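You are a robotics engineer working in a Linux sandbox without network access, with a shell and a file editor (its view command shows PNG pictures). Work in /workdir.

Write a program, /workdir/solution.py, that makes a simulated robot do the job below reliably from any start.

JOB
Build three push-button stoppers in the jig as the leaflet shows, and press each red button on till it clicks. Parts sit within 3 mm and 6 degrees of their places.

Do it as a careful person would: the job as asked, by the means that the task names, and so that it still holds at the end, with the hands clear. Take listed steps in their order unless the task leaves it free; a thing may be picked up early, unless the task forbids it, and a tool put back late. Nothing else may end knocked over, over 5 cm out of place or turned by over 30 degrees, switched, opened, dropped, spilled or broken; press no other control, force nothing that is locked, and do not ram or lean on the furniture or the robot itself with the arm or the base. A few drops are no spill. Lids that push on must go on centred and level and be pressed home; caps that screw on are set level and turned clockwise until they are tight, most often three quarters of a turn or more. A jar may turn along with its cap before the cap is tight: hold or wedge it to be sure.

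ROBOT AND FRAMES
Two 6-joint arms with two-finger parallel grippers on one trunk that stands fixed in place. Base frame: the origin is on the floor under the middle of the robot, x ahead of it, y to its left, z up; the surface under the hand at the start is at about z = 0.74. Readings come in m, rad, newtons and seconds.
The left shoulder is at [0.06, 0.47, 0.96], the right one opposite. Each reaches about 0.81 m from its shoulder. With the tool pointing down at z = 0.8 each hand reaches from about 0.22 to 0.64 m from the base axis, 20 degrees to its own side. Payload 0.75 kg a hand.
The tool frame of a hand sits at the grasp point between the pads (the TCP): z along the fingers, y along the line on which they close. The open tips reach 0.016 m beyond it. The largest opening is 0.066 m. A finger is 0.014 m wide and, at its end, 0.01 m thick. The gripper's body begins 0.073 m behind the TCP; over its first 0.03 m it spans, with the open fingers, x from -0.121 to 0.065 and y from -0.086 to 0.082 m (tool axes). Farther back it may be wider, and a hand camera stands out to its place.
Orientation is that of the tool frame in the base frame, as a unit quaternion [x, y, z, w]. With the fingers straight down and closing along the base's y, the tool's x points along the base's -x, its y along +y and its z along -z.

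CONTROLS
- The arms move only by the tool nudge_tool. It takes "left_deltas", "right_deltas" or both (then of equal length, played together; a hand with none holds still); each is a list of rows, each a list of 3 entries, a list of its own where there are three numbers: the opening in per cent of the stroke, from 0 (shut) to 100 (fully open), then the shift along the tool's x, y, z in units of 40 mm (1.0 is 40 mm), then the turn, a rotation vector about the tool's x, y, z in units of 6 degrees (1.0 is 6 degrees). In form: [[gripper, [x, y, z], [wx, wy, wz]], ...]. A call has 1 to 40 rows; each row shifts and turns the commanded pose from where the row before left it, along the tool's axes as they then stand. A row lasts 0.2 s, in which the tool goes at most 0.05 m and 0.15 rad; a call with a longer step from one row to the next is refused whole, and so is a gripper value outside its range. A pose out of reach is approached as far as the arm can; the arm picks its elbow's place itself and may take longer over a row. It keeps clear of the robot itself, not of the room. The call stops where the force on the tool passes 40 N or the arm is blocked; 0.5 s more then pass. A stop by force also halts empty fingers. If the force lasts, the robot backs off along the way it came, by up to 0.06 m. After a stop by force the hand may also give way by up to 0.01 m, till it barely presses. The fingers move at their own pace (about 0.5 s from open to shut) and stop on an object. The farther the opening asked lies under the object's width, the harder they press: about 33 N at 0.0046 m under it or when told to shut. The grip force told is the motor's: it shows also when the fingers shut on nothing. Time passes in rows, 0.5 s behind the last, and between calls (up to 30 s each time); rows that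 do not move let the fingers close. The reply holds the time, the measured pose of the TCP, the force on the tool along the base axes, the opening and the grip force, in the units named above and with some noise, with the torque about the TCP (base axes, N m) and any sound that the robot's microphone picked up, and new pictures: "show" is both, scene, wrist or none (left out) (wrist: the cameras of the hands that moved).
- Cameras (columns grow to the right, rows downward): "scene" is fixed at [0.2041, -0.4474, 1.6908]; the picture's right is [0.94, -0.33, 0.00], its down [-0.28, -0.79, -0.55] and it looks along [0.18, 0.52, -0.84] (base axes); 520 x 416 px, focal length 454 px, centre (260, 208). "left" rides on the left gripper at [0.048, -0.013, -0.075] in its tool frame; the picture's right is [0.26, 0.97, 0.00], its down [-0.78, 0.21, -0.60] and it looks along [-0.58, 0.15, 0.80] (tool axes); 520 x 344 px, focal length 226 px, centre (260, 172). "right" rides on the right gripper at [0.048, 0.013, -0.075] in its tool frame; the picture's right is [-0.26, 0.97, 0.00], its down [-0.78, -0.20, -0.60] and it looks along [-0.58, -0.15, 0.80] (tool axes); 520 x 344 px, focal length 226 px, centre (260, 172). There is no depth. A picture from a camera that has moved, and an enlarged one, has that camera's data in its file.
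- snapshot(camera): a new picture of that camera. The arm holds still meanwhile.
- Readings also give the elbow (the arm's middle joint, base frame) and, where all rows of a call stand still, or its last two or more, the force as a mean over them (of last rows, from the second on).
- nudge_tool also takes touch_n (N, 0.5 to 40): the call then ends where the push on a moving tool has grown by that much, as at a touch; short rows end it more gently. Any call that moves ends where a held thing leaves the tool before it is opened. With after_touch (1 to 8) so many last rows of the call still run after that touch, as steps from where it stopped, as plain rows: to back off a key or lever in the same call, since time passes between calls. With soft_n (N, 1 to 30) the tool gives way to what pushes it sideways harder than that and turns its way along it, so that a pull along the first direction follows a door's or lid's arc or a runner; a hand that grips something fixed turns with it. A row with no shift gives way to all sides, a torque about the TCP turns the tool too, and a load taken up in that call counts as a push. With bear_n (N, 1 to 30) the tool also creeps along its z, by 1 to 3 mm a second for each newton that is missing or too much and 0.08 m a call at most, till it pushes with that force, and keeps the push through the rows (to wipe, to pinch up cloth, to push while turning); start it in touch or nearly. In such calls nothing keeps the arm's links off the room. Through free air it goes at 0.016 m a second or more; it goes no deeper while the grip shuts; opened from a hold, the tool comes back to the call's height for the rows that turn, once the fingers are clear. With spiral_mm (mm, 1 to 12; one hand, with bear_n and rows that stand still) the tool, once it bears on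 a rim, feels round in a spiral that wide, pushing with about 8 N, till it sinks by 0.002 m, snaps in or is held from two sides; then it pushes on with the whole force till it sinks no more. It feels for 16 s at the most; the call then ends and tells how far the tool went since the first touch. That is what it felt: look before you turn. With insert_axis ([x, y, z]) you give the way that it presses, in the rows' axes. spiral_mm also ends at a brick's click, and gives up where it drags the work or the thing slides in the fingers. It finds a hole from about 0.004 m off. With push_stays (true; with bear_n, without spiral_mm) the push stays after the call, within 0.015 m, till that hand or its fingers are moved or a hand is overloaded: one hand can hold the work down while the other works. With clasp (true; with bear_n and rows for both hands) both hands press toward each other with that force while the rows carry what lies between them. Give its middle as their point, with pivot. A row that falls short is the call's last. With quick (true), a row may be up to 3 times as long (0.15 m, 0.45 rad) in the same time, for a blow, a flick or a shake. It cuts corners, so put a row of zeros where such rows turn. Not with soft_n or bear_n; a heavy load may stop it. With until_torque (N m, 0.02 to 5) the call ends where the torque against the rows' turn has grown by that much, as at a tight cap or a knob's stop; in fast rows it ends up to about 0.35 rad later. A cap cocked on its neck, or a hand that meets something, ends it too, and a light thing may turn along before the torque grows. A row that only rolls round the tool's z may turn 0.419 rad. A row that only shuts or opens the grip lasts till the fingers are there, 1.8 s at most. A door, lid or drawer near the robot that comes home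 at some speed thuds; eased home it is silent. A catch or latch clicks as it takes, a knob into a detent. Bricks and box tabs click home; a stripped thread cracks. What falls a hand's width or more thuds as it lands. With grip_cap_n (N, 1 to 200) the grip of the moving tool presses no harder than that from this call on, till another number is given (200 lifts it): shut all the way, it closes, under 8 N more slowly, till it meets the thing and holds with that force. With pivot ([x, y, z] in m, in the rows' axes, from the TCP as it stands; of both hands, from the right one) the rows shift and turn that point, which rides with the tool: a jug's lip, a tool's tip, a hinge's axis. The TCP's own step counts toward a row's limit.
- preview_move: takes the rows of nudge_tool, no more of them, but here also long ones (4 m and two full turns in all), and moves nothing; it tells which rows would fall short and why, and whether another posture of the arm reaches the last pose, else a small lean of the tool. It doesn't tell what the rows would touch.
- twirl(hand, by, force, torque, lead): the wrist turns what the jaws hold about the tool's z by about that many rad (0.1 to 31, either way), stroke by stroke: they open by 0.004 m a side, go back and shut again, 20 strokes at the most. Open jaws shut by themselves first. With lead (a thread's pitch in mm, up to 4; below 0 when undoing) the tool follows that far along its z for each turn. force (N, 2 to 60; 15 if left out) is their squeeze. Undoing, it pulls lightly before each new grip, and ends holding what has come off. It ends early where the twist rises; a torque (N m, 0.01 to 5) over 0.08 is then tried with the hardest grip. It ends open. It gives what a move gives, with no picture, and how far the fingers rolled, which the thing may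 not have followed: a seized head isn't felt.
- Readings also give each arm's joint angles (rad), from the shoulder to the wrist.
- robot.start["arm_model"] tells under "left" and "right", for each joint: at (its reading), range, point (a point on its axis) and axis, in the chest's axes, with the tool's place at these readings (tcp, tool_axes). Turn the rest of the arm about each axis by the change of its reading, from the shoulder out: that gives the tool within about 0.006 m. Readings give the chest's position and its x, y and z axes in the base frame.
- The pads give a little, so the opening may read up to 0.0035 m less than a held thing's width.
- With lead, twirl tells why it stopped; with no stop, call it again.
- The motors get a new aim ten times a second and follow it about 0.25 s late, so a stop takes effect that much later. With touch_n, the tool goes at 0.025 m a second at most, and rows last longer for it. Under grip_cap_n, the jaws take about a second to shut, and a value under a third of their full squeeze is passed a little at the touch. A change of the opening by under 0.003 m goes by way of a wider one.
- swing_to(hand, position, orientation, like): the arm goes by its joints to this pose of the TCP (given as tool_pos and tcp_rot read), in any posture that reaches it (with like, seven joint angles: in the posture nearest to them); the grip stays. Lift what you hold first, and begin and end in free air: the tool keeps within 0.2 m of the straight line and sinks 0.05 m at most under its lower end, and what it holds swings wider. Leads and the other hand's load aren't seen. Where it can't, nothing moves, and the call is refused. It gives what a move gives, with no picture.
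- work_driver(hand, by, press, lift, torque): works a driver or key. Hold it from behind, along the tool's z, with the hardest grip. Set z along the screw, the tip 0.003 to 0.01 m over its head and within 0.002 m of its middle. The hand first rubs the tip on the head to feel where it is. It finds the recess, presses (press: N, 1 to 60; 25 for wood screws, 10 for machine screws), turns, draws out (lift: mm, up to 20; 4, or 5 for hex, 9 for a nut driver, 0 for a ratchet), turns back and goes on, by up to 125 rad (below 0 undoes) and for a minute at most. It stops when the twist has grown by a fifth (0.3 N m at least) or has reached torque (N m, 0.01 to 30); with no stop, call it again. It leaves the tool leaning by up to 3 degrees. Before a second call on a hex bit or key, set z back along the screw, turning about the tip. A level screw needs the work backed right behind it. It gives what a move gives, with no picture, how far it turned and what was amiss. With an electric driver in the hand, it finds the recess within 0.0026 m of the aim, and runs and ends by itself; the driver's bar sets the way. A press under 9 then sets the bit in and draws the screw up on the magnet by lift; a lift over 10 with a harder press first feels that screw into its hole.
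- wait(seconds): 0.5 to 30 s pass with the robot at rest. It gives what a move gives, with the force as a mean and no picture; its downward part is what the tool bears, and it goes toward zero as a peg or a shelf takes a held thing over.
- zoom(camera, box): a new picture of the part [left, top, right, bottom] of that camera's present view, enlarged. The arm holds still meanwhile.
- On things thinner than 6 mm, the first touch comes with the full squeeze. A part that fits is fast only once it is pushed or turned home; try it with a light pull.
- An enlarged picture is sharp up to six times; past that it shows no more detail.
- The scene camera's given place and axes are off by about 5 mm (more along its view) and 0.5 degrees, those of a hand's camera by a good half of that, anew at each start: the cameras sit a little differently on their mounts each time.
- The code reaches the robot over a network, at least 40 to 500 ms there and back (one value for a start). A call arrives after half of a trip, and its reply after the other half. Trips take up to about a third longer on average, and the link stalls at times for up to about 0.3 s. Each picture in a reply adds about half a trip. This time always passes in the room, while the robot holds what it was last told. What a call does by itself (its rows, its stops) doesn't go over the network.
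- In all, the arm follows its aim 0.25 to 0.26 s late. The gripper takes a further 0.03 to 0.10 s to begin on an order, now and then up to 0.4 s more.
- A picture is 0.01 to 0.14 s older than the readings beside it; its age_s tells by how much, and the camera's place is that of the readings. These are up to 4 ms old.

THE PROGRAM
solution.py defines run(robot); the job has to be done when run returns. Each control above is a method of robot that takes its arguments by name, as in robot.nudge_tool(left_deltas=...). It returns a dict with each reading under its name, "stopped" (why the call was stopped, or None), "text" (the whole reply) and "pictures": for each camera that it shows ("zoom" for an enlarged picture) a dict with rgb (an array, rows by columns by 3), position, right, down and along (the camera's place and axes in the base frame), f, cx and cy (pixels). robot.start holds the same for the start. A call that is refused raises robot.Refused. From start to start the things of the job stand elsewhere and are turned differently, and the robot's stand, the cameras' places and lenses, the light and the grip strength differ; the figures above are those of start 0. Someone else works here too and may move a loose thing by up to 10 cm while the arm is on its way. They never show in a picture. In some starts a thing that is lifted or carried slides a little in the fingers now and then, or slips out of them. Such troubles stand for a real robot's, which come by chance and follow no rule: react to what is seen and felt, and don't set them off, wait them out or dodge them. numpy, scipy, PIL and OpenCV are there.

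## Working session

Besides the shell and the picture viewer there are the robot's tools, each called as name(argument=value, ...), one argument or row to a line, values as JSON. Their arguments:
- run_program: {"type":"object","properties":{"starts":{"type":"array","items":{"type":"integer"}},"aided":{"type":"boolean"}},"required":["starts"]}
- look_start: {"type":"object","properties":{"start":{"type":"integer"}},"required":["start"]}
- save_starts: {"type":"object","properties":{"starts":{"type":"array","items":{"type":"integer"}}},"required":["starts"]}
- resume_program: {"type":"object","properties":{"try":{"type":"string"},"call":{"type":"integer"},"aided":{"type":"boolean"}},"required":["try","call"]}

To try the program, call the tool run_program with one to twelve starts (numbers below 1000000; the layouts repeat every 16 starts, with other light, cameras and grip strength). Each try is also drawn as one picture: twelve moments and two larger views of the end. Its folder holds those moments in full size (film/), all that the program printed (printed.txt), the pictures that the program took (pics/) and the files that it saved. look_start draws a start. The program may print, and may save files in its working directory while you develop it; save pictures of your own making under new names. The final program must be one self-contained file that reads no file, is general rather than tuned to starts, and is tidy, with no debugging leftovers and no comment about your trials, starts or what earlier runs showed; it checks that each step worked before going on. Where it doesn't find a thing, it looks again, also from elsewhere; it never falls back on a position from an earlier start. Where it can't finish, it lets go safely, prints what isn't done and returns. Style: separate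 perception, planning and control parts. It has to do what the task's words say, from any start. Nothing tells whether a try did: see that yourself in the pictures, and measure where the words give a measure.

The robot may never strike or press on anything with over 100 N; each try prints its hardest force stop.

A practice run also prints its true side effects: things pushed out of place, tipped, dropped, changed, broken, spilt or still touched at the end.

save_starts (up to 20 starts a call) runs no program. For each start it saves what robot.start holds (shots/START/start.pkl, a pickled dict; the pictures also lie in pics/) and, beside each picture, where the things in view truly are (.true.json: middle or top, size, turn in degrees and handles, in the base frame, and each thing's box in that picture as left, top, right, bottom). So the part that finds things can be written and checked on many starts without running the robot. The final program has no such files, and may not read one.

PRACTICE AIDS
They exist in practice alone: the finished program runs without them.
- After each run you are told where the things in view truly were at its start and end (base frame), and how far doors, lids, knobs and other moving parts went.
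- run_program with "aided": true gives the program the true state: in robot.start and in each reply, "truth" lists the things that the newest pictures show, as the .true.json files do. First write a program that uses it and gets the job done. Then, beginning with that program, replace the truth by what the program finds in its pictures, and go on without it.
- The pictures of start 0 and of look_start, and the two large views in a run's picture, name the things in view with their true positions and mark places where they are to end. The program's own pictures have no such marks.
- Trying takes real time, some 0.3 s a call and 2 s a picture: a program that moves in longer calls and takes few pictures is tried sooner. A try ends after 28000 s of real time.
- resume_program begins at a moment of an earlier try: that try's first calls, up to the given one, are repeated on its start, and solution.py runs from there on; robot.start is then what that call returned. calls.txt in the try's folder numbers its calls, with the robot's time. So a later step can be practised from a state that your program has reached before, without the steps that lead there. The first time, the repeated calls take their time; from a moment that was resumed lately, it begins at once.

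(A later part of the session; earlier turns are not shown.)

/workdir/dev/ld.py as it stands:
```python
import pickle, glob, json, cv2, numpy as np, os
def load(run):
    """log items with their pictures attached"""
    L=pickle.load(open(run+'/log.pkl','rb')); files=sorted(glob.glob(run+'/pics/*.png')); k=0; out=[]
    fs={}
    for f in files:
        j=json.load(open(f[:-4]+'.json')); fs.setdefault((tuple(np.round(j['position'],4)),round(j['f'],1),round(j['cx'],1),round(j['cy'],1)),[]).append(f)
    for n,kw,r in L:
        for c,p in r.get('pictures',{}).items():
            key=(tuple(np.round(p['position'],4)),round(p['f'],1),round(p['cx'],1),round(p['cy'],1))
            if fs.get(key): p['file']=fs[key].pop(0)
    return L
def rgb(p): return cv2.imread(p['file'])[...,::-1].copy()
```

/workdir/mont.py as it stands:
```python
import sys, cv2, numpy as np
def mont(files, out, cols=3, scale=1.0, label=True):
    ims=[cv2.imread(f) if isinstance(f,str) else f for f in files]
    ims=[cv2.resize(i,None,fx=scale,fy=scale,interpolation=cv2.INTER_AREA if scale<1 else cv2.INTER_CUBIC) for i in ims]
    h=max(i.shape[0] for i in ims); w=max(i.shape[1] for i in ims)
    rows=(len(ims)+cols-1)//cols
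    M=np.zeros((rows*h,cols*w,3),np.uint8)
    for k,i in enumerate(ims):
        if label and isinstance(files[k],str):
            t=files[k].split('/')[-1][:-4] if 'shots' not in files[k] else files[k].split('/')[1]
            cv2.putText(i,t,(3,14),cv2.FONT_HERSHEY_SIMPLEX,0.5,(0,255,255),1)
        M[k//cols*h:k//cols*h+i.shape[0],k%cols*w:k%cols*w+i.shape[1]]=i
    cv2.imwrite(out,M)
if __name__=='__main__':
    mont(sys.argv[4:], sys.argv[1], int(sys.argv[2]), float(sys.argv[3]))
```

```bash
cd /workdir && cat src/30_perception.py
```

```text
# ======================================================================================
# Perception
# ======================================================================================

ARC = 6 * MM                                # outlines are matched in pieces of this length
ALONG_ARC = np.linspace(-0.4, 0.4, 5)


@dataclass(frozen=True, eq=False)
class Shot:
    """A picture of a hand's camera, with the joint readings and the opening it was taken at."""
    picture: dict
    q: np.ndarray
    opening: float


class View:
    """A shot, placed in the jig frame by a calibration."""

    def __init__(self, shot, calibration):
        self.shot = shot
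        self.tool = calibration.tool(shot.q)
        self.eye = self.tool @ calibration.eye
        self.focal = shot.picture["f"] * calibration.lens
        self.centre = np.array([shot.picture["cx"], shot.picture["cy"]]) - 0.5
        self.rgb = np.float32(shot.picture["rgb"])
        self.tone = cv2.GaussianBlur(16 * np.sqrt(self.rgb + 8), (0, 0), 0.8)
        self.clear = np.ones(self.rgb.shape[:2], np.float32)
        for corners in finger_corners(shot.opening):
            hull = cv2.convexHull(np.int32(np.round(self.pixels(self.tool.out(corners)))))
            cv2.fillConvexPoly(self.clear, hull, 0)
        self.clear = cv2.erode(self.clear, np.ones((5, 5)), borderValue=0)

    def pixels(self, points):
        local = self.eye.into(points)
        return local[..., :2] / np.maximum(local[..., 2:], MM) * self.focal + self.centre

    def scale(self, point):
        """Pixels per metre at a point."""
        return self.focal / np.linalg.norm(point - self.eye.place)


def sample(image, pixels, border=cv2.BORDER_REPLICATE):
    flat = np.float32(pixels).reshape(len(pixels), -1, 2)
    values = cv2.remap(image, flat, None, cv2.INTER_LINEAR, borderMode=border)
    return values.reshape(pixels.shape[:-1] + image.shape[2:])


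def edge_field(tone, faint):
    """Per pixel, the edge's strength (0 to 1) and that strength along the doubled angle of its normal."""
    across, down = (cv2.Sobel(tone, -1, *order, scale=1 / 8) for order in ((1, 0), (0, 1)))
    xx, yy, xy = ((a * b).sum(2) for a, b in ((across, across), (down, down), (across, down)))
    return np.dstack([xx + yy, xx - yy, 2 * xy]) / (xx + yy + faint ** 2)[..., None]


def doubled(vectors):
    x, y = np.moveaxis(unit(vectors), -1, 0)
    return np.stack([x * x - y * y, 2 * x * y], -1)


# ---- outlines ------------------------------------------------------------------------

def pieces(start, end, length=ARC):
    """A straight edge, as pieces of five points each."""
    count = max(1, round(np.linalg.norm(end - start) / length))
    return start + ((np.arange(count)[:, None] + 0.5 + ALONG_ARC) / count)[..., None] * (end - start)


def hidden(points, eye, rings):
    """Which points of a solid of revolution the eye cannot see."""
    ray, skin = eye - points, 0.2 * MM
    nearest = -(points[..., :2] * ray[..., :2]).sum(-1) / (ray[..., :2] ** 2).sum(-1)
    covered = np.zeros(points.shape[:-1], bool)
    for inner, outer, bottom, top in np.array(rings) * MM:
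        enter = np.maximum((bottom + skin - points[..., 2]) / ray[..., 2], 0)
        leave = (top - skin - points[..., 2]) / ray[..., 2]
        first, last, least = (np.linalg.norm(points[..., :2] + t[..., None] * ray[..., :2], axis=-1)
                              for t in (enter, leave, np.clip(nearest, enter, np.maximum(enter, leave))))
        covered |= (leave > enter) & (least < outer - skin) & (np.maximum(first, last) > inner + skin)
    return covered


def outline(shape, eye):
    """The pieces of a shape's rims and flanks that an eye sees, all in the shape's frame."""
    arcs = []
    for radius, height in np.array(shape.rims) * MM:
        count = max(8, round(2 * np.pi * radius / ARC))
        angle = (np.arange(count)[:, None] + ALONG_ARC) * 2 * np.pi / count
        arcs.append(np.dstack([radius * np.cos(angle), radius * np.sin(angle), np.full_like(angle, height)]))
    for (radius, bottom, top), sign in product(np.array(shape.walls) * MM, (-1, 1)):
        angle = np.arctan2(eye[1], eye[0]) + sign * np.arccos(min(1, radius / np.linalg.norm(eye[:2])))
        flank = radius * np.array([np.cos(angle), np.sin(angle), 0])
        arcs.append(pieces(flank + bottom * UP, flank + top * UP))
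    arcs = np.concatenate(arcs)
    return arcs[~hidden(arcs, eye, shape.rings).any(1)]


def finger_outline(opening):
    """The edges of the fingers' ends that stand against the background, about FINGERTIP."""
    arcs = []
    for corners in finger_corners(opening):
        near_outer, near_inner, far_inner, _, back_outer, _, back_inner, _ = corners[:8] - FINGERTIP
        arcs += [pieces(*edge, ARC / 2)
                 for edge in ((near_outer, back_outer), (near_inner, far_inner), (far_inner, back_inner))]
    return np.concatenate(arcs)


# ---- fitting an outline to a picture -------------------------------------------------

@dataclass(frozen=True)
class Fit:
    pose: Pose
    sureness: np.ndarray                    # the inverse covariance of its place, from the picture alone
    support: float                          # the share of the outline in view that lies on an edge
    seen: float                             # the share of the outline that is in view


def normals(pixels):
    tangent = unit(np.gradient(pixels, axis=1))
    return tangent[..., ::-1] * [1, -1]


def best_shift(view, pixels, reach):
    """The shift in the picture, by up to reach pixels, that lays most of an outline on edges."""
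    blur = max(reach / 14, 0.7)
    edges = edge_field(cv2.GaussianBlur(view.tone, (0, 0), blur), 12 / blur)[..., 1:]
    steps = np.linspace(-reach, reach, 2 * int(reach / blur) + 1)
    shifts = np.array([shift for shift in product(steps, steps) if np.hypot(*shift) <= reach])
    score = (sample(edges, pixels + shifts[:, None, None]) * doubled(normals(pixels))).sum(-1).mean((1, 2))
    return shifts[np.argmax(score - 0.03 * (shifts ** 2).sum(1) / reach ** 2)]


def edge_offsets(view, pixels, reach):
    """How far along its normal each piece lies from the likeliest edge, and that edge's strength."""
    steps = np.arange(-reach - 1, reach + 1.1, 0.5)
    profile = sample(view.tone, pixels[:, None] + normals(pixels)[:, None] * steps[:, None, None]).mean(2)
    slope, steps = np.linalg.norm(profile[:, 2:] - profile[:, :-2], axis=2), steps[2:-2]
    before, here, after = slope[:, :-2], slope[:, 1:-1], slope[:, 2:]
    merit = np.where((here >= before) & (here > after), np.minimum(here, 15) / (1 + (2 * steps / reach) ** 2), 0)
    best = np.arange(len(pixels)), merit.argmax(1)
    between = 0.25 * (before - after) / np.minimum(before - 2 * here + after, -1e-6)
    return steps[best[1]] + between[best], np.where(merit[best] > 0, here[best], 0)


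def fit_outline(view, arcs, guess, doubt, reach, mask=None):
    """Moves an outline from a guessed pose onto the picture's edges.

    doubt: how far the guess may be off, along and about its own axes; reach: how far to search.
    """
    shown = sample(view.clear if mask is None else mask, view.pixels(guess.out(arcs)), cv2.BORDER_CONSTANT)
    seen, arcs = np.mean(shown.min(1) > 0.5), arcs[shown.min(1) > 0.5]
    if len(arcs) < 6:
        return Fit(guess, np.zeros((3, 3)), 0.0, seen)

    def placed(change):
        return guess @ Pose(change[:3], turn(change[3:]))

    change, scale = np.zeros(6), view.scale(guess.place)
    shift, grain = best_shift(view, view.pixels(guess.out(arcs)), reach * scale), max(0.5, 0.12 * MM * scale)
    for spread in (3, 2, 1.5, 1, 1, 1):
        pixels = view.pixels(placed(change).out(arcs))
        normal = normals(pixels)[:, 2]
        offset, strength = edge_offsets(view, pixels + shift, np.ceil(3 * grain * np.sqrt(spread)))
        weight = np.clip(strength / 4 - 0.3, 0, 1) / (1 + (offset / (grain * spread)) ** 2) / grain ** 2
        rows = np.stack([((view.pixels(placed(change + step).out(arcs[:, 2])) - pixels[:, 2]) * normal).sum(1)
                         for step in 1e-5 * np.eye(6)], 1) / 1e-5
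        told, prior = rows.T * weight @ rows, np.diag(np.asarray(doubt, float) ** -2)
        change += np.linalg.solve(told + prior, rows.T * weight @ (offset + normal @ shift) - prior @ change)
        shift = np.zeros(2)
    support = np.mean((strength > 2) & (np.abs(offset) < 2 * grain))
    return Fit(placed(change), guess.axes @ told[:3, :3] @ guess.axes.T, support, seen)


def fit_shape(view, shape, guess, doubt, reach):
    return fit_outline(view, outline(shape, guess.into(view.eye.place)), guess, doubt, reach)


# ---- searching the table -------------------------------------------------------------

class Raster:
    """A view, laid flat on level planes over a rectangle of the table."""

    def __init__(self, view, low, high, cell):
        self.view, self.cell, self.layers = view, cell, {}
        self.places = np.dstack(np.meshgrid(*(np.arange(a, b, cell) for a, b in zip(low, high)), 0))[..., :3]
        self.sharp = cv2.GaussianBlur(view.tone, (0, 0), 0.4 * cell * view.scale(self.places.mean((0, 1))))

    def layer(self, height):
        """Where the plane at this height (in millimetres) is in view, its colours, and its edges."""
        if height not in self.layers:
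            pixels = self.view.pixels(self.places + height * MM * UP)
            shown = sample(self.view.clear, pixels, cv2.BORDER_CONSTANT)
            self.layers[height] = shown, sample(self.view.rgb, pixels), edge_field(sample(self.sharp, pixels), 5)
        return self.layers[height]

    def band(self, inner, outer):
        """A ring between two radii (in millimetres) as a filter, and the directions within it."""
        inner, outer = inner * MM / self.cell, outer * MM / self.cell
        steps = np.arange(-int(outer) - 1, int(outer) + 2)
        offsets = np.dstack(np.meshgrid(steps, steps))
        distance = np.linalg.norm(offsets, axis=2)
        weights = np.clip(np.minimum(distance - inner, outer - distance) + 1, 0, 1)
        return weights / weights.sum(), offsets

    def mean(self, values, inner, outer, height):
        """For each place, the mean of values over the part of a ring that is in view, and that part."""
        shown, (weights, _) = self.layer(height)[0], self.band(inner, outer)
        share = cv2.filter2D(shown, -1, weights, borderType=cv2.BORDER_CONSTANT)
        return cv2.filter2D(values * shown, -1, weights, borderType=cv2.BORDER_CONSTANT) / (share + 0.05), share

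    def rim(self, radius, height):
        """For each place, how well a circle about it lies on edges (up to 1), and its share in view."""
        (shown, _, edges), (weights, offsets) = self.layer(height), self.band(radius, radius)
        share = self.mean(shown, radius, radius, height)[1]
        total = sum(cv2.filter2D(edges[..., 1 + k] * shown, -1, weights * doubled(offsets)[..., k],
                                 borderType=cv2.BORDER_CONSTANT) for k in range(2))
        return total / (share + 0.05), share


def evidence(raster, kind):
    """For each place, how much the view speaks for such a part standing there, and how well it sees it."""
    _, rgb, edges = raster.layer(kind.face[2])
    colour, share = raster.mean(kind.colour(*np.moveaxis(rgb, 2, 0)), *kind.face)
    if kind is not SPRING:
        form, share = raster.rim(*kind.shape.rims[0])
        return colour * np.maximum(form, 0), share
    # Coils have no plain rim: they show as a knot of edges with calm around it.
    knot, *direction = (raster.mean(edges[..., k], *kind.face)[0] for k in range(3))
    around = raster.mean(edges[..., 0], 15, 22, kind.face[2])[0]
    return colour * np.maximum(knot - 0.5 * np.hypot(*direction) - 0.7 * around, 0), share


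def find_parts(views, low, high, cell=1.5 * MM, kinds=KINDS):
    """What the views together show standing within a rectangle: (score, kind, place), the best first."""
    rasters = [Raster(view, low, high, cell) for view in views]
    places, found = rasters[0].places, []
    in_jig = np.all(np.abs(places[..., :2]) < PLATE, axis=2)
    for kind in kinds:
        total, weight = 0, 0.1
        for raster in rasters:
            score, share = evidence(raster, kind)
            steep = unit(raster.view.eye.place - places)[..., 2]
            trust = ramp(share, 0.4, 1) * steep ** 4
            total = total + trust * cv2.GaussianBlur(cv2.dilate(np.float32(score), np.ones((3, 3))), (0, 0), 1)
            weight = weight + trust
        score = np.where(in_jig, 0, total / weight)
        peaks = (score == maximum_filter(score, int(20 * MM / cell))) & (score > 0.12)
        found += [(value, kind, place) for value, place in zip(score[peaks], places[peaks])]
    return sorted(found, key=lambda item: -item[0])


def find_jig(view):
    """The likeliest pose of the jig in a view, and how much of its nests shows there (up to 3)."""
    under = view.eye.place[:2]
    raster = Raster(view, under - 0.3, under + 0.3, 1.5 * MM)
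    rims = [np.prod(raster.rim(*rim), axis=0) for rim in NEST.rims[:2]]
    score = maximum_filter(np.minimum(*rims), 5)
    best = 0.0, None
    for heading, stretch in product(np.arange(-12, 13, 2) * DEG, (0.94, 1, 1.06)):
        axes = turn(heading * UP)
        total = sum(np.roll(score, -np.int32(np.round(stretch * (axes @ nest)[1::-1] / raster.cell)), (0, 1))
                    for nest in NESTS)
        if total.max() > best[0]:
            best = total.max(), Pose(raster.places.reshape(-1, 3)[total.argmax()], axes)
    return best


# ---- calibrating an arm --------------------------------------------------------------

@dataclass(frozen=True)
class Sighting:
    """A known point as the camera saw it. Without joint readings, the point is one of the tool."""
    q: np.ndarray
    point: np.ndarray
    seen: np.ndarray                        # in the camera's frame, at the told focal length
    weight: np.ndarray

    @classmethod
    def of(cls, view, fit, q, point, calibration):
        seen = view.eye.into(fit.pose.place)
        spread = (4 * np.linalg.inv(view.eye.axes.T @ fit.sureness @ view.eye.axes + 100 * np.eye(3))
                  + np.outer(seen, seen) * 0.005 ** 2 + np.eye(3) * (0.3 * MM) ** 2)
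        return cls(q, point, seen / [1, 1, calibration.lens], np.linalg.cholesky(np.linalg.inv(spread)).T)

    def miss(self, calibration):
        point = self.point if self.q is None else calibration.tool(self.q).into(self.point)
        return self.weight @ (calibration.eye.into(point) / [1, 1, calibration.lens] - self.seen)


def calibrate(calibration, sightings):
    """The calibration that best explains the sightings."""
    def misses(scaled):
        trial = replace(calibration, values=scaled * Calibration.DOUBT)
        errors = np.array([sighting.miss(trial) for sighting in sightings])
        return np.r_[(errors / (1 + (errors ** 2).sum(1, keepdims=True) / 9) ** 0.3).ravel(), scaled]

    best = least_squares(misses, calibration.values / Calibration.DOUBT, ftol=1e-4).x
    return replace(calibration, values=best * Calibration.DOUBT)


def sight_fingers(shot, calibration):
    view = View(shot, calibration)
    tip = view.tool @ Pose(FINGERTIP)
    fit = max((fit_outline(view, finger_outline(shot.opening), tip.moved(depth * view.eye.axes[:, 2]),
                           [5 * MM] * 3 + [0.005] * 3, 7 * MM, mask=np.ones_like(view.clear))
               for depth in np.linspace(-10, 10, 7) * MM), key=lambda fit: fit.support)
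    return [Sighting.of(view, fit, None, FINGERTIP, calibration)] if fit.support > 0.7 else []


def sight_nests(shot, calibration, reach):
    view, sightings = View(shot, calibration), []
    for nest in NESTS:
        fit = fit_shape(view, NEST, Pose(nest), [reach] * 3 + [0.005] * 3, reach)
        if fit.seen > 0.55 and fit.support > 0.55:
            sightings.append(Sighting.of(view, fit, shot.q, nest, calibration))
    return sightings


# ---- close looks ---------------------------------------------------------------------

def colour_share(view, kind, pose):
    """How much of a part's face, as far as it is in view, has the part's colour."""
    inner, outer, height = np.array(kind.face) * MM
    points = np.array([(radius * np.cos(angle), radius * np.sin(angle), height)
                       for radius in np.linspace(inner, outer, 5) for angle in np.arange(0, 360, 10) * DEG])
    pixels = view.pixels(pose.out(points))[None]
    shown = sample(view.clear, pixels, cv2.BORDER_CONSTANT)
    return (kind.colour(*np.moveaxis(sample(view.rgb, pixels), 2, 0)) * shown).sum() / (shown.sum() + 1)


def locate(view, kind, near):
    """Where a part of this kind stands on the table near a place, or None."""
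    found = [place for _, what, place in find_parts([view], near[:2] - 70 * MM, near[:2] + 70 * MM, MM, [kind])]
    for place in found[:2]:
        fit = fit_shape(view, kind.shape, Pose(place), [4 * MM, 4 * MM, MM, 0.005, 0.005, 0.005], 4 * MM)
        if fit.seen > 0.6 and fit.support > 0.45:
            return fit.pose.place
    return None


def in_hand(view, kind, expected, doubt, reach):
    """The fit of a held part, with its pose in the tool frame. The pads keep it in their middle plane."""
    slide, swing = doubt
    fit = fit_shape(view, kind.shape, view.tool @ expected, [slide, 0.2 * MM, slide, 0.005, swing, 0.005], reach)
    return replace(fit, pose=view.tool.inverse() @ fit.pose)


def in_stack(view, kind, stack):
    """The fit of a part that was put into a stack, in the jig frame as the nest beside it shows it."""
    nest = fit_shape(view, NEST, Pose(stack.nest), [1.5 * MM] * 3 + [0.003] * 3, 3 * MM)
    drift = nest.pose.place - stack.nest if nest.support > 0.5 and not stack.kinds else np.zeros(3)
    around = [(NEST, 0)] + [(other.shape, other.seat) for other in stack.kinds]
    rings = tuple((inner, outer, bottom + (seat - kind.seat) / MM, top + (seat - kind.seat) / MM)
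                  for shape, seat in around for inner, outer, bottom, top in shape.rings)
    fit = fit_shape(view, replace(kind.shape, rings=kind.shape.rings + rings),
                    Pose(stack.place + kind.seat * UP + drift), [MM, MM, 2 * MM, 0.02, 0.02, 0.005], 3 * MM)
    return replace(fit, pose=fit.pose.moved(-drift))
```

```bash
cd /workdir && cat src/40_planning.py src/50_control.py
```

```text
# ======================================================================================
# Planning
# ======================================================================================

TILTS = np.array([0, 5, -5, 10, -10, 15, -15, 20, 24, 28]) * DEG
YAWS = np.arange(-90, 91, 15) * DEG
PAD_MIDDLE, PAD_HALF, PAD_THICK = 2 * MM, 7 * MM, 10 * MM
CARRY_HEIGHT = 82 * MM                      # clears the finished stoppers
SPARE_OPENING = 16 * MM
RELAY_COST = 8


def hand_axes(yaw, tilt):
    """Fingers down, closing across the heading yaw, and leaning toward it by tilt."""
    return turn(yaw * UP) @ turn([0, -tilt, 0]) @ np.diag([-1.0, 1.0, -1.0])


def heading(calibration, place):
    offset = place - calibration.shoulder
    return np.arctan2(offset[1], offset[0])


def grasp_pose(kind, foot, yaw, tilt):
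    """The pose of a hand that grips an upright part standing at foot."""
    axes, lean = hand_axes(yaw, tilt), np.sin(tilt)
    crossing = FINGERTIP + [PAD_MIDDLE + 6 * MM * lean, 0, 0]       # where the part's axis leaves the pads
    rise = (PAD_HALF - 6 * MM * abs(lean)) * abs(lean)              # of that point over their lowest corner
    return Pose(foot + (kind.grip + rise) * UP - axes @ crossing, axes)


def backed_off(pose, height):
    """The pose drawn back along the fingers until their tips are at this height."""
    fingers = pose.axes[:, 2]
    return pose.moved(fingers * (height - pose.out(FINGERTIP)[2]) / fingers[2])


def approach_opening(kind):
    return min(kind.width + SPARE_OPENING, FULL_OPENING)


def hand_hull(opening):
    """Points on the outside of the fingers and on the underside of the gripper's body."""
    ends = [[(x, side * (opening / 2 + y), z) for x in np.linspace(far, near, 4) for y in (0, thick / 2, thick)
             for side in (-1, 1)]
            for z, far, near, thick in np.array([(16, -7, 11, 10), (-4, -7, 13, 11), (-62, -17, 24, 38)]) * MM]
    body = [(x, y, -73) for x, y in product(np.linspace(-121, 65, 12), np.linspace(-86, 86, 11))
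            if abs(x) < 40 or abs(y) < 40]
    return np.vstack([*np.linspace(ends[0], ends[1], 3), *np.linspace(ends[1], ends[2], 6), np.array(body) * MM])


def strain(calibration, pose):
    """How awkward a pose is for the arm: 0 at ease, infinite out of reach."""
    q = calibration.joints(pose)
    if q is None or q[ELBOW] < 0.32 or q[PITCH] < 0.3 or abs(q[FOREARM]) > 1.2 or abs(q[ROLL]) > 2.6:
        return np.inf
    return ramp(q[ELBOW], 0.75, 0.3) ** 2 + ramp(q[PITCH], 0.5, 0.3) ** 2 + q[FOREARM] ** 2


def within_reach(calibration, pose):
    """The pose, drawn toward a comfortable distance from the shoulder as far as is needed."""
    outward = (pose.place - calibration.shoulder) * [1, 1, 0]
    for share in np.linspace(0, 1, 20):
        drawn = pose.moved(share * (0.35 * unit(outward) - outward))
        if strain(calibration, drawn) < 1:
            return drawn
    raise Setback("a pose is out of reach")


def lookout(calibration, place, height, yaw, tilt):
    """A pose in reach from which the camera sees a place just ahead of the fingertips."""
    pose = Pose(place, hand_axes(yaw, tilt))
    return within_reach(calibration, backed_off(pose, height))


def parking(calibration):
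    """High up and to the side, out of the other arm's way."""
    outward = np.sign(calibration.chain.points[SHOULDER][1]) * 10 * DEG
    place = calibration.shoulder + turn(outward * UP) @ [0.24, 0, 0.03]
    return Pose(place, hand_axes(outward, -20 * DEG))


@dataclass(frozen=True)
class Transfer:
    """One arm takes a part to a stack, or without one to a spot where the other arm can take over."""
    cost: float
    side: str
    part: Part
    pick: Pose
    put: Pose
    spot: np.ndarray
    stack: Stack = None


class Planner:
    """Chooses the next transfer for the table as it now stands."""

    def __init__(self, calibrations, parts, stacks):
        self.calibrations, self.parts, self.stacks = calibrations, parts, stacks
        self.known = {}

    def room(self, side, points, beside):
        """How far points stay from the robot's own base and from every thing but the one they are beside."""
        things = np.array([(*part.place[:2], part.kind.shape.radius, part.kind.shape.height)
                           for part in self.parts if part is not beside]
                          + [(*stack.nest[:2], NEST.radius, stack.height)
                             for stack in self.stacks if stack is not beside])
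        across = np.linalg.norm(points[:, None, :2] - things[:, :2], axis=2) - things[:, 2]
        plate = np.max(np.c_[np.abs(points[:, :2]) - PLATE, points[:, 2] - 8 * MM], axis=1)
        slab = np.max(self.calibrations[side].base.into(points)[:, ::2] - BASE_CORNER, axis=1)
        return min(np.maximum(across, points[:, None, 2] - things[:, 3]).min(), plate.min(), slab.min())

    def grasp(self, side, kind, foot, tilt, beside):
        """The cost and the pose of the best way to hold a part at foot with this tilt."""
        key = side, tuple(foot), tilt, id(beside)
            calibration, hull, options = self.calibrations[side], hand_hull(approach_opening(kind)), []
            for yaw in YAWS:
                pose = grasp_pose(kind, foot, heading(calibration, foot) + yaw, tilt)
                room = self.room(side, pose.out(hull), beside)
                if room > 0:
                    options.append(((tilt / 0.35) ** 2 + 0.3 * yaw ** 2 + 6 * ramp(room, 12 * MM, 0) ** 2, pose))
            best = np.inf, None
            for cost, pose in sorted(options, key=lambda option: option[0]):
                if cost < best[0]:
                    cost += strain(calibration, pose)
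                if cost < best[0]:
                    cost += strain(calibration, pose.moved((CARRY_HEIGHT - foot[2]) * UP))
                best = min(best, (cost, pose), key=lambda option: option[0])
            self.known[key] = best

    def transfer(self, side, part, spot, stack=None):
        """The cheapest way for this arm to take a part to a spot; the part keeps its tilt in the hand."""
        best = Transfer(np.inf, side, part, None, None, spot, stack)
        for tilt in TILTS:
            if 2 * (tilt / 0.35) ** 2 < best.cost:
                put_cost, put = self.grasp(side, part.kind, spot, tilt, stack or part)
                pick_cost, pick = self.grasp(side, part.kind, part.place, tilt, part)
                if pick_cost + put_cost < best.cost:
                    best = replace(best, cost=pick_cost + put_cost, pick=pick, put=put)
        return best

    def direct(self, part, stack):
        spot = stack.place + part.kind.release * UP
        return min((self.transfer(side, part, spot, stack) for side in SIDES), key=lambda way: way.cost)

    def free_spots(self, part):
        """Spots with room for a part and the fingers, those easiest for both arms first."""
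        shoulders = np.array([calibration.shoulder for calibration in self.calibrations.values()])
        spots = [np.array([x, y, 0]) for x, y in product(np.arange(-0.1, 0.2, 0.015), np.arange(-0.3, 0.3, 0.015))]
        spots = [spot for spot in spots if self.room(SIDES[0], spot[None], part) > part.kind.shape.radius + 12 * MM]
        return sorted(spots, key=lambda spot: np.linalg.norm(shoulders - spot, axis=1).max())

    def relay(self, part, stack):
        """The first half of a way by both arms."""
        ways = []
        for spot, (first, second) in product(self.free_spots(part)[:36:3], (SIDES, SIDES[::-1])):
            way = self.transfer(first, part, spot)
            if way.cost < np.inf:
                onward = self.transfer(second, Part(part.kind, spot), stack.place + part.kind.release * UP, stack)
                ways.append(replace(way, cost=way.cost + onward.cost))
        return min(ways, key=lambda way: way.cost, default=None)

    def next_transfer(self, kind):
        parts = [part for part in self.parts if part.kind is kind]
        stacks = [stack for stack in self.stacks if kind not in stack.kinds]
        if not parts:
            raise Setback(f"no loose {kind.name} was found")
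        count = min(len(parts), len(stacks))
        plan = min(([self.direct(part, stack) for part, stack in zip(some, order)]
                    for some in combinations(parts, count) for order in permutations(stacks, count)),
                   key=lambda ways: sum(min(way.cost, RELAY_COST) for way in ways))
        way = min(plan, key=lambda way: way.cost)
        if way.cost > RELAY_COST:
            relay = self.relay(way.part, way.stack)
            way = relay if relay and relay.cost + RELAY_COST / 2 < way.cost else way
        if way.cost == np.inf:
            raise Setback(f"no arm can get at a {kind.name}")
        return way


# ======================================================================================
# Control
# ======================================================================================

GRIP_FORCE = 15                             # newtons
TOUCH = 4 * MM                              # a command this far into a thing presses with about 2 N


class Arm:
    """Drives one arm to true poses in the jig frame, making up for its soft joints."""

    def __init__(self, robot, side):
        self.robot, self.side = robot, side
        self.calibration = Calibration.as_told(robot.start, side)
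        self.chain = self.calibration.chain
        self.grip, self.sounds = 100.0, []
        self.listen(robot.start)
        self.aim = self.q                   # the commanded joint angles

    def listen(self, reply):
        self.q, self.opening = self.chain.read(reply), reply[self.side + "_grip_width"]
        self.sounds.append(reply.get("heard") or "")
        if reply.get("stopped"):
            self.aim = self.q
            raise Setback(f"the {self.side} arm {reply['stopped']}")

    @property
    def pose(self):
        return self.calibration.tool(self.q)

    def sag(self, q):
        """How far each joint hangs from its command under the arm's weight."""
        tool, points, lines = self.chain.unfold(q)
        levers = -np.cross(lines, points[PITCH] + 0.1 * tool.axes[:, 2] - points)[:, 2]
        return np.array([0, 0.0415, 0.034, 0.05, 0.055, 0]) * levers

    def friction(self, q):
        """How far each joint stays behind a command that drags it."""
        return np.array([0.004, 0.002 + 0.58 * abs(self.sag(q)[SHOULDER]), 0.01, 0.002, 0.002, 0.004])

    def pressure(self):
        """How much deeper the tool is commanded than it would be if it slid down freely."""
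        beyond = self.aim - self.q + self.sag(self.q) - self.friction(self.q)
        return -beyond[SHOULDER] * self.calibration.jacobian(self.q, FINGERTIP)[2, SHOULDER]

    def play(self, poses, **options):
        """Sends the commanded pose through these poses, one row each."""
        poses, rows = [self.chain.forward(self.aim)] + poses, []
        for before, after in zip(poses, poses[1:]):
            step = before.inverse() @ after
            rows.append([self.grip, (step.place / (40 * MM)).tolist(),
                         (turn_between(np.eye(3), step.axes) / (6 * DEG)).tolist()])
        for first in range(0, len(rows), 40):
            self.listen(self.robot.nudge_tool(**{self.side + "_deltas": rows[first:first + 40]}, **options))

    def send(self, aim, rows=None):
        """Moves the command to these joint angles, the tool in a straight line, easing in and out."""
        start, end = self.chain.forward(self.aim), self.chain.forward(aim)
        rows = rows or 2 + int(max(np.linalg.norm(end.place - start.place) / (25 * MM),
                                   np.abs(aim - self.aim)[[WAIST, FOREARM, PITCH, ROLL]].sum() / 0.08))
        shares = (1 - np.cos(np.linspace(0, np.pi, rows + 1)[1:])) / 2
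        self.play([Pose(start.place + share * (end.place - start.place),
                        self.chain.forward(self.aim + share * (aim - self.aim)).axes) for share in shares])
        self.aim = aim

    def anchor(self):
        """Sets the command outright: rows only add to it, and the robot may have reset it."""
        pose = self.chain.forward(self.aim)
        self.listen(self.robot.swing_to(hand=self.side, position=pose.place.tolist(),
                                        orientation=Rotation.from_matrix(pose.axes).as_quat().tolist(),
                                        like=np.insert(self.aim, 2, 0).tolist()))

    def move(self, pose, rows=None):
        q = self.calibration.joints(pose)
        if q is None:
            raise Setback("a pose is out of reach")
        self.send(q - self.sag(q) + self.friction(q) * np.clip((q - self.q) / 0.01, -1, 1), rows)

    def steer(self, point, goal, rise, first=False, rows=1):
        """A small step up or down that also brings a point of the tool over a goal.

        Only waist, shoulder and wrist move: joints that turn back stick and then jump.
        """
        jacobian = self.calibration.jacobian(self.q, point)[:, [WAIST, SHOULDER, PITCH]]
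        across = np.linalg.solve(jacobian, (goal - self.pose.out(point)) * [1, 1, 0])
        aim, slack = self.aim.copy(), self.q - self.sag(self.q)
        if first:
            aim[SHOULDER] = slack[SHOULDER] - np.sign(rise) * (self.friction(self.q)[SHOULDER] - 0.004)
            aim[ELBOW] = slack[ELBOW]
        aim[WAIST] = slack[WAIST] + across[0] + np.clip(3 * across[0], -0.003, 0.003)
        aim[[SHOULDER, PITCH]] += (np.linalg.solve(jacobian, rise * UP) + 0.65 * across)[1:]
        self.send(aim, rows)

    def glide(self, point, goal, step=2 * MM, pressure=TOUCH, first=True):
        """Lowers a point of the tool to a goal. Tells whether it got there without meeting anything."""
        for count in range(80):
            left = self.pose.out(point)[2] - goal[2]
            if left < 0.4 * MM:
                return True
            if count and self.pressure() > pressure:
                break
            self.steer(point, goal, -np.clip(0.6 * left, MM, step), first and not count)
        return False

    def open(self, opening):
        self.grip = float(min(100, 100 * opening / FULL_OPENING))
        self.play([self.chain.forward(self.aim)] * 3)

    def shut(self):
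        self.grip = 0.0
        self.play([self.chain.forward(self.aim)] * 7, grip_cap_n=GRIP_FORCE)

    def shoot(self, point=None, radius=None):
        """The camera's whole picture, or an enlarged one of what lies within a radius of a point."""
        if point is None:
            reply = self.robot.snapshot(camera=self.side)
        else:
            whole = self.robot.start["pictures"][self.side]
            size, local = np.array(whole["rgb"].shape[1::-1]), (self.pose @ self.calibration.eye).into(point)
            half = size / 2 * min(1, 2 * radius * whole["f"] / local[2] / size[1])
            centre = np.clip(whole["f"] * local[:2] / local[2] + size / 2, half, size - half)
            reply = self.robot.zoom(camera=self.side, box=np.r_[centre - half, centre + half].round().tolist())
        return Shot(next(iter(reply["pictures"].values())), self.q, self.opening)

    def view(self, point=None, radius=None):
        return View(self.shoot(point, radius), self.calibration)
```

```bash
cd /workdir && cat src/60_job.py && cat dev/shim.py && cat dev/lib.py && cat dev/x_steps.py
```

```text
# Where to try next when a part lands on the edge of its hole or on the stem's tip.
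PECKS = [np.zeros(3)] * 2 + [turn(angle * DEG * UP) @ [radius * MM, 0, 0]
                             for radius, angles in ((2, (0, 180, 90, 270)), (3.5, (30, 210, 150, 330, 90, 270)))
                             for angle in angles]
SETBACKS = 14                               # after so many the job is given up


class Assembly:
    """The job: learns where things are, then fills the three nests part by part."""

    def __init__(self, robot):
        self.robot = robot
        self.arms = {side: Arm(robot, side) for side in SIDES}
        self.stacks = [Stack(nest, nest) for nest in NESTS]
        self.parts, self.shots, self.busy = [], [], None
        self.surveys = 0

    # ---- getting about -----------------------------------------------------------

    def take_arm(self, side):
        """The arm of this side, with the other one out of its way."""
        if self.busy not in (None, self.arms[side]):
            self.busy.move(parking(self.busy.calibration))
        self.busy = self.arms[side]
        return self.busy

    def park_at_start(self):
        for arm in self.arms.values():
            arm.anchor()
            arm.move(parking(arm.calibration))

    # ---- learning where things are -----------------------------------------------

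    def calibrate(self, side):
        """Finds the jig with this arm's camera, and from its nests how the arm truly stands."""
        arm, outward = self.take_arm(side), 1 if side == "left" else -1
        told = arm.calibration
        for x, y in ((0.39, 0.12), (0.39, 0.24), (0.33, 0), (0.45, 0.12), (0.27, 0.12), (0.51, 0.2)):
            arm.calibration = told
            arm.move(within_reach(told, Pose(np.array([x, outward * y, 0.22]),
                                             hand_axes(-outward * 75 * DEG, -15 * DEG))), )
            sightings = self.see_fingers(arm)
            arm.calibration, shot = calibrate(told, sightings), arm.shoot()
            score, jig = find_jig(View(shot, arm.calibration))
            if sightings and score > 1.3:
                arm.calibration = arm.calibration.about(jig)
                if self.study_nests(arm, sightings + sight_nests(shot, arm.calibration, 8 * MM)):
                    return
        raise Setback("the jig was not found")

    def see_fingers(self, arm):
        shot = arm.shoot(arm.pose.out(FINGERTIP), 34 * MM)
        return sight_fingers(replace(shot, opening=FULL_OPENING), arm.calibration)

    def study_nests(self, arm, sightings):
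        """Refines a calibration by close views from several sides. Tells whether all nests bore it out."""
        arm.calibration, shots = calibrate(arm.calibration, sightings), []
        near = 1 if arm.side == "left" else -1
        for y, height, yaw, tilt in ((0.03, 0.15, -45, -10), (0.08, 0.1, 30, 0), (0.08, 0.09, -70, 5),
                                     (0, 0.1, 0, 20), (0.04, 0.1, 80, 0), (0, 0.14, -40, 10)):
            place = np.array([0, near * y, 0])
            arm.move(lookout(arm.calibration, place, height, heading(arm.calibration, place) - near * yaw * DEG,
                             tilt * DEG))
            shots.append(arm.shoot())
            sightings += sight_nests(shots[-1], arm.calibration, 14 * MM)
            arm.calibration = calibrate(arm.calibration, sightings)
        sightings = [sighting for sighting in sightings if sighting.q is None]
        sightings += sum((sight_nests(shot, arm.calibration, 3 * MM) for shot in shots), [])
        arm.calibration = calibrate(arm.calibration, sightings)
        borne_out = [sighting.point for sighting in sightings if np.linalg.norm(sighting.miss(arm.calibration)) < 4]
        return all(sum(np.allclose(point, nest) for point in borne_out) >= 2 for nest in NESTS)

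    def survey(self):
        """Looks over the whole bench, each time from other places, and lists the loose parts."""
        views, swing = [], (0, 50, -50, 25, -25)[self.surveys % 5] * DEG
        self.surveys += 1
        places = [np.array([x, y, 0]) for row, y in enumerate(np.linspace(-0.36, 0.42, 7))
                  for x in (-0.06, 0.16)[::(-1) ** row]]
        for side in sorted(SIDES, key=lambda side: self.arms[side] is not self.busy):
            arm = self.take_arm(side)
            for place in places:
                if side == min(SIDES, key=lambda s: np.linalg.norm(self.arms[s].calibration.shoulder - place)):
                    yaw = heading(arm.calibration, place) + swing
                    arm.move(within_reach(arm.calibration, Pose(place + 0.21 * UP, hand_axes(yaw, -18 * DEG))))
                    views.append(arm.view())
        self.parts = []
        for _, kind, place in find_parts(views, *BENCH):
            wanted = sum(kind not in stack.kinds for stack in self.stacks)
            if (sum(part.kind is kind for part in self.parts) < wanted
                    and all(np.linalg.norm(part.place - place) > part.kind.shape.radius + kind.shape.radius
                            for part in self.parts)):
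                self.parts.append(Part(kind, place))

    # ---- handling one part -------------------------------------------------------

    def pick(self, arm, way):
        """Takes up a part, and gives its pose in the tool frame."""
        part, kind = way.part, way.part.kind
        arm.grip = 100 * approach_opening(kind) / FULL_OPENING
        arm.move(within_reach(arm.calibration, backed_off(way.pick, CARRY_HEIGHT)))
        arm.anchor()
        place = locate(arm.view(part.place + kind.shape.height / 2 * UP, 55 * MM), kind, part.place)
        if place is None or np.linalg.norm(place - part.place) > 12 * MM:
            raise Setback(f"a {kind.name} is not where it was")
        pose = way.pick.moved(place - part.place)
        above = kind.shape.height + 4 * MM - kind.grip
        arm.move(pose.moved(above * UP), rows=6)
        if not arm.glide(FINGERTIP, pose.out(FINGERTIP), 4 * MM):
            if arm.pose.place[2] - pose.place[2] > 2.5 * MM:
                raise Setback(f"the fingers landed on something beside a {kind.name}")
        arm.shut()
        if not -3.5 * MM < arm.opening - kind.width < 1.5 * MM:
            raise Setback(f"the fingers did not get hold of a {kind.name}")
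        foot = arm.pose.into(place) * [1, 0, 1]
        upright = turn([0, np.arctan2(*arm.pose.axes[2, ::2]), 0])
        held = self.check_hold(arm, kind, Pose(foot, upright), (MM, 0.01))
        arm.move(arm.pose.moved(15 * MM * UP), rows=3)
        arm.move(pose.moved(CARRY_HEIGHT * UP))
        return held

    def check_hold(self, arm, kind, held, doubt):
        middle = (arm.pose @ held).out(kind.shape.height / 2 * UP)
        fit = in_hand(arm.view(middle, max(kind.shape.radius, kind.shape.height / 2) + 12 * MM), kind, held, doubt, 4 * MM)
        return held if fit.support < 0.5 else fit.pose

    def put(self, arm, way, held):
        """Carries the held part to its stack or spot, lowers it there and lets go."""
        kind, spot = way.part.kind, way.spot

        def over(height):
            return Pose(np.r_[spot[:2], height] - way.put.axes @ held.place, way.put.axes)

        arm.move(over(CARRY_HEIGHT))
        arm.anchor()
        held = self.check_hold(arm, kind, held, (MM, 0.02))
        entry = kind.entry if way.stack else 0
        arm.move(over(entry + 9 * MM), rows=5)
        for peck in PECKS:
            through = np.r_[spot[:2], max(entry - 5 * MM, spot[2])]
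            if arm.glide(held.place, through + peck):
                arm.glide(held.place, spot + peck, 2 * MM if kind is VALVE else 4 * MM, first=False)
            height = arm.pose.out(held.place)[2]
            if height < spot[2] + 1.5 * MM:
                break
            arm.steer(held.place, spot, 9 * MM, first=True, rows=4)
        else:
            raise Setback(f"a {kind.name} does not go into its place")
        arm.open(kind.width + (8 if kind is BODY else 5) * MM)

    def press(self, arm, way):
        """Presses a button on with the shut fingers until it clicks."""
        stack, axes = way.stack, way.put.axes
        corner = FINGERTIP + [PAD_MIDDLE + PAD_HALF * np.clip(-axes[2, 0] / 0.1, -1, 1), 0, 0]
        top = stack.place + (BUTTON.seat + BUTTON.shape.height) * UP
        arm.move(arm.pose.moved(25 * MM * UP))
        arm.shut()
        arm.anchor()
        arm.move(Pose(top + 7 * MM * UP - axes @ corner, axes), rows=3)
        for count in range(30):
            if "snap" in " ".join(arm.sounds) and count > 3 or arm.pressure() > 25 * MM:
                break
            arm.steer(corner, top, -1.5 * MM, first=not count)
        arm.steer(corner, top, 10 * MM, first=True, rows=3)
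        return "snap" in " ".join(arm.sounds)

    def carry_out(self, way):
        arm, kind, stack = self.take_arm(way.side), way.part.kind, way.stack
        held = self.pick(arm, way)
        arm.sounds = []
        self.put(arm, way, held)
        if not stack:
            arm.move(backed_off(arm.pose, CARRY_HEIGHT))
            way.part.place = way.spot
            return
        clicked = kind is BUTTON and self.press(arm, way)
        arm.move(within_reach(arm.calibration, backed_off(way.put, 115 * MM)))
        view = arm.view(stack.nest + 40 * MM * UP, 45 * MM)
        fit = in_stack(view, kind, stack)
        print(kind.name, clicked, fit.support, (fit.pose.place - stack.place - kind.seat * UP) / MM)
        if kind is VALVE:
            stack.place = fit.pose.out(VALVE.shape.height * UP) * [1, 1, 0]
        stack.kinds.append(kind)
        self.parts.remove(way.part)

    def recover(self):
        arm = self.busy
        arm.open(arm.opening + 8 * MM)
        arm.move(arm.pose.moved(max(0, 0.1 - arm.pose.out(FINGERTIP)[2]) * UP))
        arm.open(FULL_OPENING)
        arm.anchor()
        self.survey()

    def build(self):
        self.park_at_start()
        for side in SIDES:
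            self.calibrate(side)
        self.survey()
        setbacks = 0
        for kind in KINDS:
            while not all(kind in stack.kinds for stack in self.stacks):
                calibrations = {side: arm.calibration for side, arm in self.arms.items()}
                try:
                    self.carry_out(Planner(calibrations, self.parts, self.stacks).next_transfer(kind))
                except Setback as setback:
                    print(f"Looking again: {setback}.")
                    setbacks += 1
                    if setbacks > 4:
                        raise
                    self.recover()
        self.busy.move(parking(self.busy.calibration))


def run(robot):
    Assembly(robot).build()


# ------------------------------ development shim ------------------------------
import pickle as _pk, time as _tm, traceback as _tb
np.set_printoptions(precision=1, suppress=True, linewidth=200)
_EV = []
class _Log:
    def __init__(s, robot):
        s.r=robot; s.start=robot.start; s.Refused=robot.Refused; s.items=[('start',{},s.strip(robot.start))]
    def strip(s,r):
        d={k:v for k,v in r.items() if k!='pictures'}
        d['pictures']={c:{k:v for k,v in p.items() if k!='rgb'} for c,p in (r.get('pictures') or {}).items()}
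        return d
    def __getattr__(s,n):
        def f(**kw):
            r=getattr(s.r,n)(**kw); s.items.append((n,kw,s.strip(r)))
            for p in (r.get('pictures') or {}).values(): p['call']=len(s.items)-1
            return r
        return f
def _plain(x):
    if isinstance(x,Pose): return ('Pose',x.place,x.axes)
    if isinstance(x,Kind): return ('Kind',x.name)
    if isinstance(x,Shot): return ('Shot',x.picture.get('call'),x.q,x.opening)
    if isinstance(x,View): return ('View',_plain(x.shot),x._cal.chain.side,x._cal.values)
    if isinstance(x,Calibration): return ('Cal',x.chain.side,x.values)
    if isinstance(x,Arm): return ('Arm',x.side,x.q,x.aim,x.calibration.values)
    if isinstance(x,Assembly): return None
    if isinstance(x,Planner): return None
    if hasattr(x,'__dataclass_fields__'): return (type(x).__name__,{k:_plain(getattr(x,k)) for k in x.__dataclass_fields__})
    if isinstance(x,(list,tuple)): return [_plain(v) for v in x]
    return x
_vi=View.__init__
def _vinit(s,shot,cal): s._cal=cal; _vi(s,shot,cal)
View.__init__=_vinit
def _spy(f,name):
    def g(*a,**k):
        e=dict(name=name,call=len(_RB.items),args=_plain(a),kw={x:_plain(v) for x,v in k.items()}); _EV.append(e)
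        try: r=f(*a,**k); e['out']=_plain(r); return r
        except Exception as x: e['err']=repr(x); raise
        finally: e['end']=len(_RB.items)
    return g
for _n in _SPIED_F:
    if _n in globals(): globals()[_n]=_spy(globals()[_n],_n)
for _c,_n in _SPIED_M:
    if hasattr(globals()[_c],_n): setattr(globals()[_c],_n,_spy(getattr(globals()[_c],_n),_n))
_run=run
def run(robot):
    global _RB
    _RB=_Log(robot); t=_tm.time()
    try: (globals().get('main') or _run)(_RB)
    except Exception: print(_tb.format_exc()[-900:])
    finally:
        _pk.dump(_RB.items,open('log.pkl','wb')); _pk.dump(_EV,open('events.pkl','wb')); print('calls',len(_RB.items),'real',round(_tm.time()-t),'cpu',round(_tm.process_time()))
"""offline helpers: the solution's sources + logged runs"""
import sys,glob,pickle,time,json,os
sys.path[:0]=['/workdir','/workdir/dev']
for f in sorted(glob.glob('/workdir/src/[0-9]*.py')): exec(compile(open(f).read(),f,'exec'))
from ld import load, rgb
from mont import mont
np.set_printoptions(precision=2,suppress=True,linewidth=200)
def shots(run):
    L=load(run); st=L[0][2]; cal={s:Calibration.as_told(st,s) for s in SIDES}; out=[]; last=st; truth={}
    for n,kw,r in L:
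        if 'left_tool_pos' in r: last=r
        if n in('zoom','snapshot') and kw['camera'] in SIDES:
            s=kw['camera']; p=list(r['pictures'].values())[0]
            if 'file' not in p: continue
            p['rgb']=rgb(p); p['truth']=r.get('truth'); out.append((s,n,Shot(p,cal[s].chain.read(last),last[s+'_grip_width'])))
    return cal,out
def draw(view,pts,s=1,col=(255,0,255),im=None,mask=False):
    if im is None:
        im=np.uint8(view.rgb*.7+(76*(1-view.clear[...,None])*[1,0,1] if mask else view.rgb*.3))[...,::-1].copy()
        if s!=1: im=cv2.resize(im,None,fx=s,fy=s,interpolation=cv2.INTER_CUBIC)
    for u in (view.pixels(np.reshape(pts,(-1,3)))+.5)*s-.5:
        if abs(u).max()<5000: cv2.circle(im,(int(u[0]*16),int(u[1]*16)),8,col,-1,cv2.LINE_AA,4)
    return im
NAMES={'stopper valve':VALVE,'valve seal':SEAL,'stopper body':BODY,'button spring':SPRING,'push button':BUTTON}
def truths(S):
    T={}
    for s,n,sh in S:
        for t in sh.picture['truth'] or []:
            if t['name'] in NAMES: T[(t['name'],tuple(t['centre']))]=(NAMES[t['name']],np.array(t['centre']))
    return list(T.values())
def quickcal(cal,S,side):
    T=[sh for s,n,sh in S if s==side and n=='snapshot']; G=sight_fingers([sh for s,n,sh in S if s==side and n=='zoom'][0],cal[side]); c=calibrate(cal[side],G)
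    J=[find_jig(View(sh,c)) for sh in T]; k=int(np.argmax([a for a,p in J])); b=J[k][1].inverse(); v=c.values.copy(); v[:3]=b.place; v[3:6]=turn_between(np.eye(3),b.axes); c=replace(c,values=v)
    c=calibrate(c,G+sight_nests(T[k],c,.008))
    for r in (.012,.005):
        N=sum((sight_nests(sh,c,r) for sh in T),[]); c=calibrate(c,G+N)
    return c,T,N
class SceneView(View):
    def __init__(s,p):
        s.eye=Pose(np.array(p['position'])-.74*UP,Rotation.from_matrix(np.array([p[k] for k in('right','down','along')]).T).as_matrix()); s.focal=p['f']; s.centre=np.array([p['cx'],p['cy']])-.5
        s.rgb=np.float32(p['rgb']); s.tone=cv2.GaussianBlur(16*np.sqrt(s.rgb+8),(0,0),.6); s.clear=np.ones(s.rgb.shape[:2],np.float32)
KN={k.name:k for k in KINDS}
class Run:
    def __init__(s,run):
        s.dir=run; s.L=load(run); s.E=pickle.load(open(run+'/events.pkl','rb')); s.cal={x:Calibration.as_told(s.L[0][2],x) if 'rgb' in s.L[0][2]['pictures'].get(x,{}) or True else None for x in SIDES}
    def un(s,x):
        if isinstance(x,tuple) and len(x) and isinstance(x[0],str):
            t=x[0]
            if t=='Pose': return Pose(x[1],x[2])
            if t=='Kind': return KN[x[1]]
            if t=='Shot':
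                p=dict(next(iter(s.L[x[1]][2]['pictures'].values()))); p['rgb']=rgb(p); p['call']=x[1]; p['truth']=s.L[x[1]][2].get('truth'); return Shot(p,x[2],x[3])
            if t=='Cal': return replace(s.cal[x[1]],values=x[2])
            if t=='View': v=View(s.un(x[1]),replace(s.cal[x[2]],values=x[3])); v.cal=replace(s.cal[x[2]],values=x[3]); return v
            if t=='Arm': return x
            return globals()[t](**{k:s.un(v) for k,v in x[1].items()})
        if isinstance(x,list): return [s.un(v) for v in x]
        return x
    def ev(s,name): return [e for e in s.E if e['name']==name]
    def clock(s,c):
        while 'clock' not in s.L[min(c,len(s.L)-1)][2]: c-=1
        return s.L[min(c,len(s.L)-1)][2]['clock']
    def track(s,e,within):
        """positions of the steered point during event e"""
        o=[]
        for x in s.ev('steer'):
            if within['call']<=x['call']<within['end']:
                a=x['args'][0]; c=replace(s.cal[a[1]],values=a[4]); A=Arm.__new__(Arm); A.calibration=c; A.chain=c.chain; A.q=a[2]; A.aim=a[3]; p=c.tool(a[2]).out(x['args'][1]); o.append(np.r_[(p-x['args'][2])[:2],p[2],A.pressure(),x['args'][3]]*1e3)
        return np.array(o)
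def shown(v,shape,pose,size=(520,344)):
    return cv2.resize(draw(v,pose.out(outline(shape,pose.into(v.eye.place))[:,::2]),col=(0,255,0)),size)


def main(rb):
    A={s:Arm(rb,s) for s in SIDES}; out=[]
    for a in A.values(): a.anchor(); a.move(parking(a.calibration))
    rng=np.random.default_rng(int(abs(rb.start['left_tool_pos'][0])*1e4)); pt=np.array([.002,0,.03])
    def cart(a,d,rows=1):
        a.send(a.chain.inverse(a.chain.forward(a.aim).moved(d)),rows)
    def lin(a,d,rows=1):
        J=a.chain.jacobian(a.aim); a.send(a.aim+np.linalg.solve(J,np.r_[d,0,0,0]),rows)
    def s_plain(a,e,k): lin(a,-.002*UP)
    def s_plain3(a,e,k): lin(a,-.002*UP,3)
    def s_int(a,e,k): lin(a,-.002*UP+.3*e)
    def st(a,e,k,g,rows=1,gw=0):
        J=a.calibration.jacobian(a.q,pt)[:,[0,1,4]]; aim=a.aim.copy(); fb=np.linalg.solve(J,e)
        if k==0: aim[2]=(a.q-a.sag(a.q))[2]
        aim[[1,4]]+=(np.linalg.solve(J,-.002*UP)+g*fb)[1:]; aim[0]+=gw*fb[0]; a.send(aim,rows)
    mk=lambda g,r,d:(lambda a,e,k:lin(a,-d*MM*UP+g*e,r))
    S=dict(g3r1s2=mk(.3,1,2),g5r1s2=mk(.5,1,2),g3r3s2=mk(.3,3,2),g5r3s2=mk(.5,3,2),g3r1s1=mk(.3,1,1),g4r3s3=mk(.4,3,3))
    for side,a in A.items():
        sg=1 if side=='left' else -1
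        for r,tilt in ((.54,0),(.65,24)):
            for name,f in S.items():
                h=-sg*rng.uniform(.6,1.); P=a.calibration.shoulder*[1,1,0]+turn(h*UP)@[r+rng.uniform(-.02,.02),0,0]; ax=hand_axes(h,tilt*DEG)
                over=lambda z:Pose(P+z*UP-ax@pt,ax)
                a.move(over(.115).moved(rng.uniform(-.04,.04,3)*[1,1,0]-.04*unit(P-a.calibration.shoulder)*[1,1,0])); a.move(over(.115)); a.move(over(.088),rows=5); T=[]
                for k in range(10):
                    p=a.pose.out(pt); T.append(np.r_[turn(-h*UP)@(p-P),a.q,a.aim+a.sag(a.q)])
                    if k<9: f(a,(P-p)*[1,1,0],k)
                out.append((side,r,name,np.array(T)))
        a.move(over(.12)); a.move(parking(a.calibration))
    _pk.dump(out,open('x.pkl','wb'))
```

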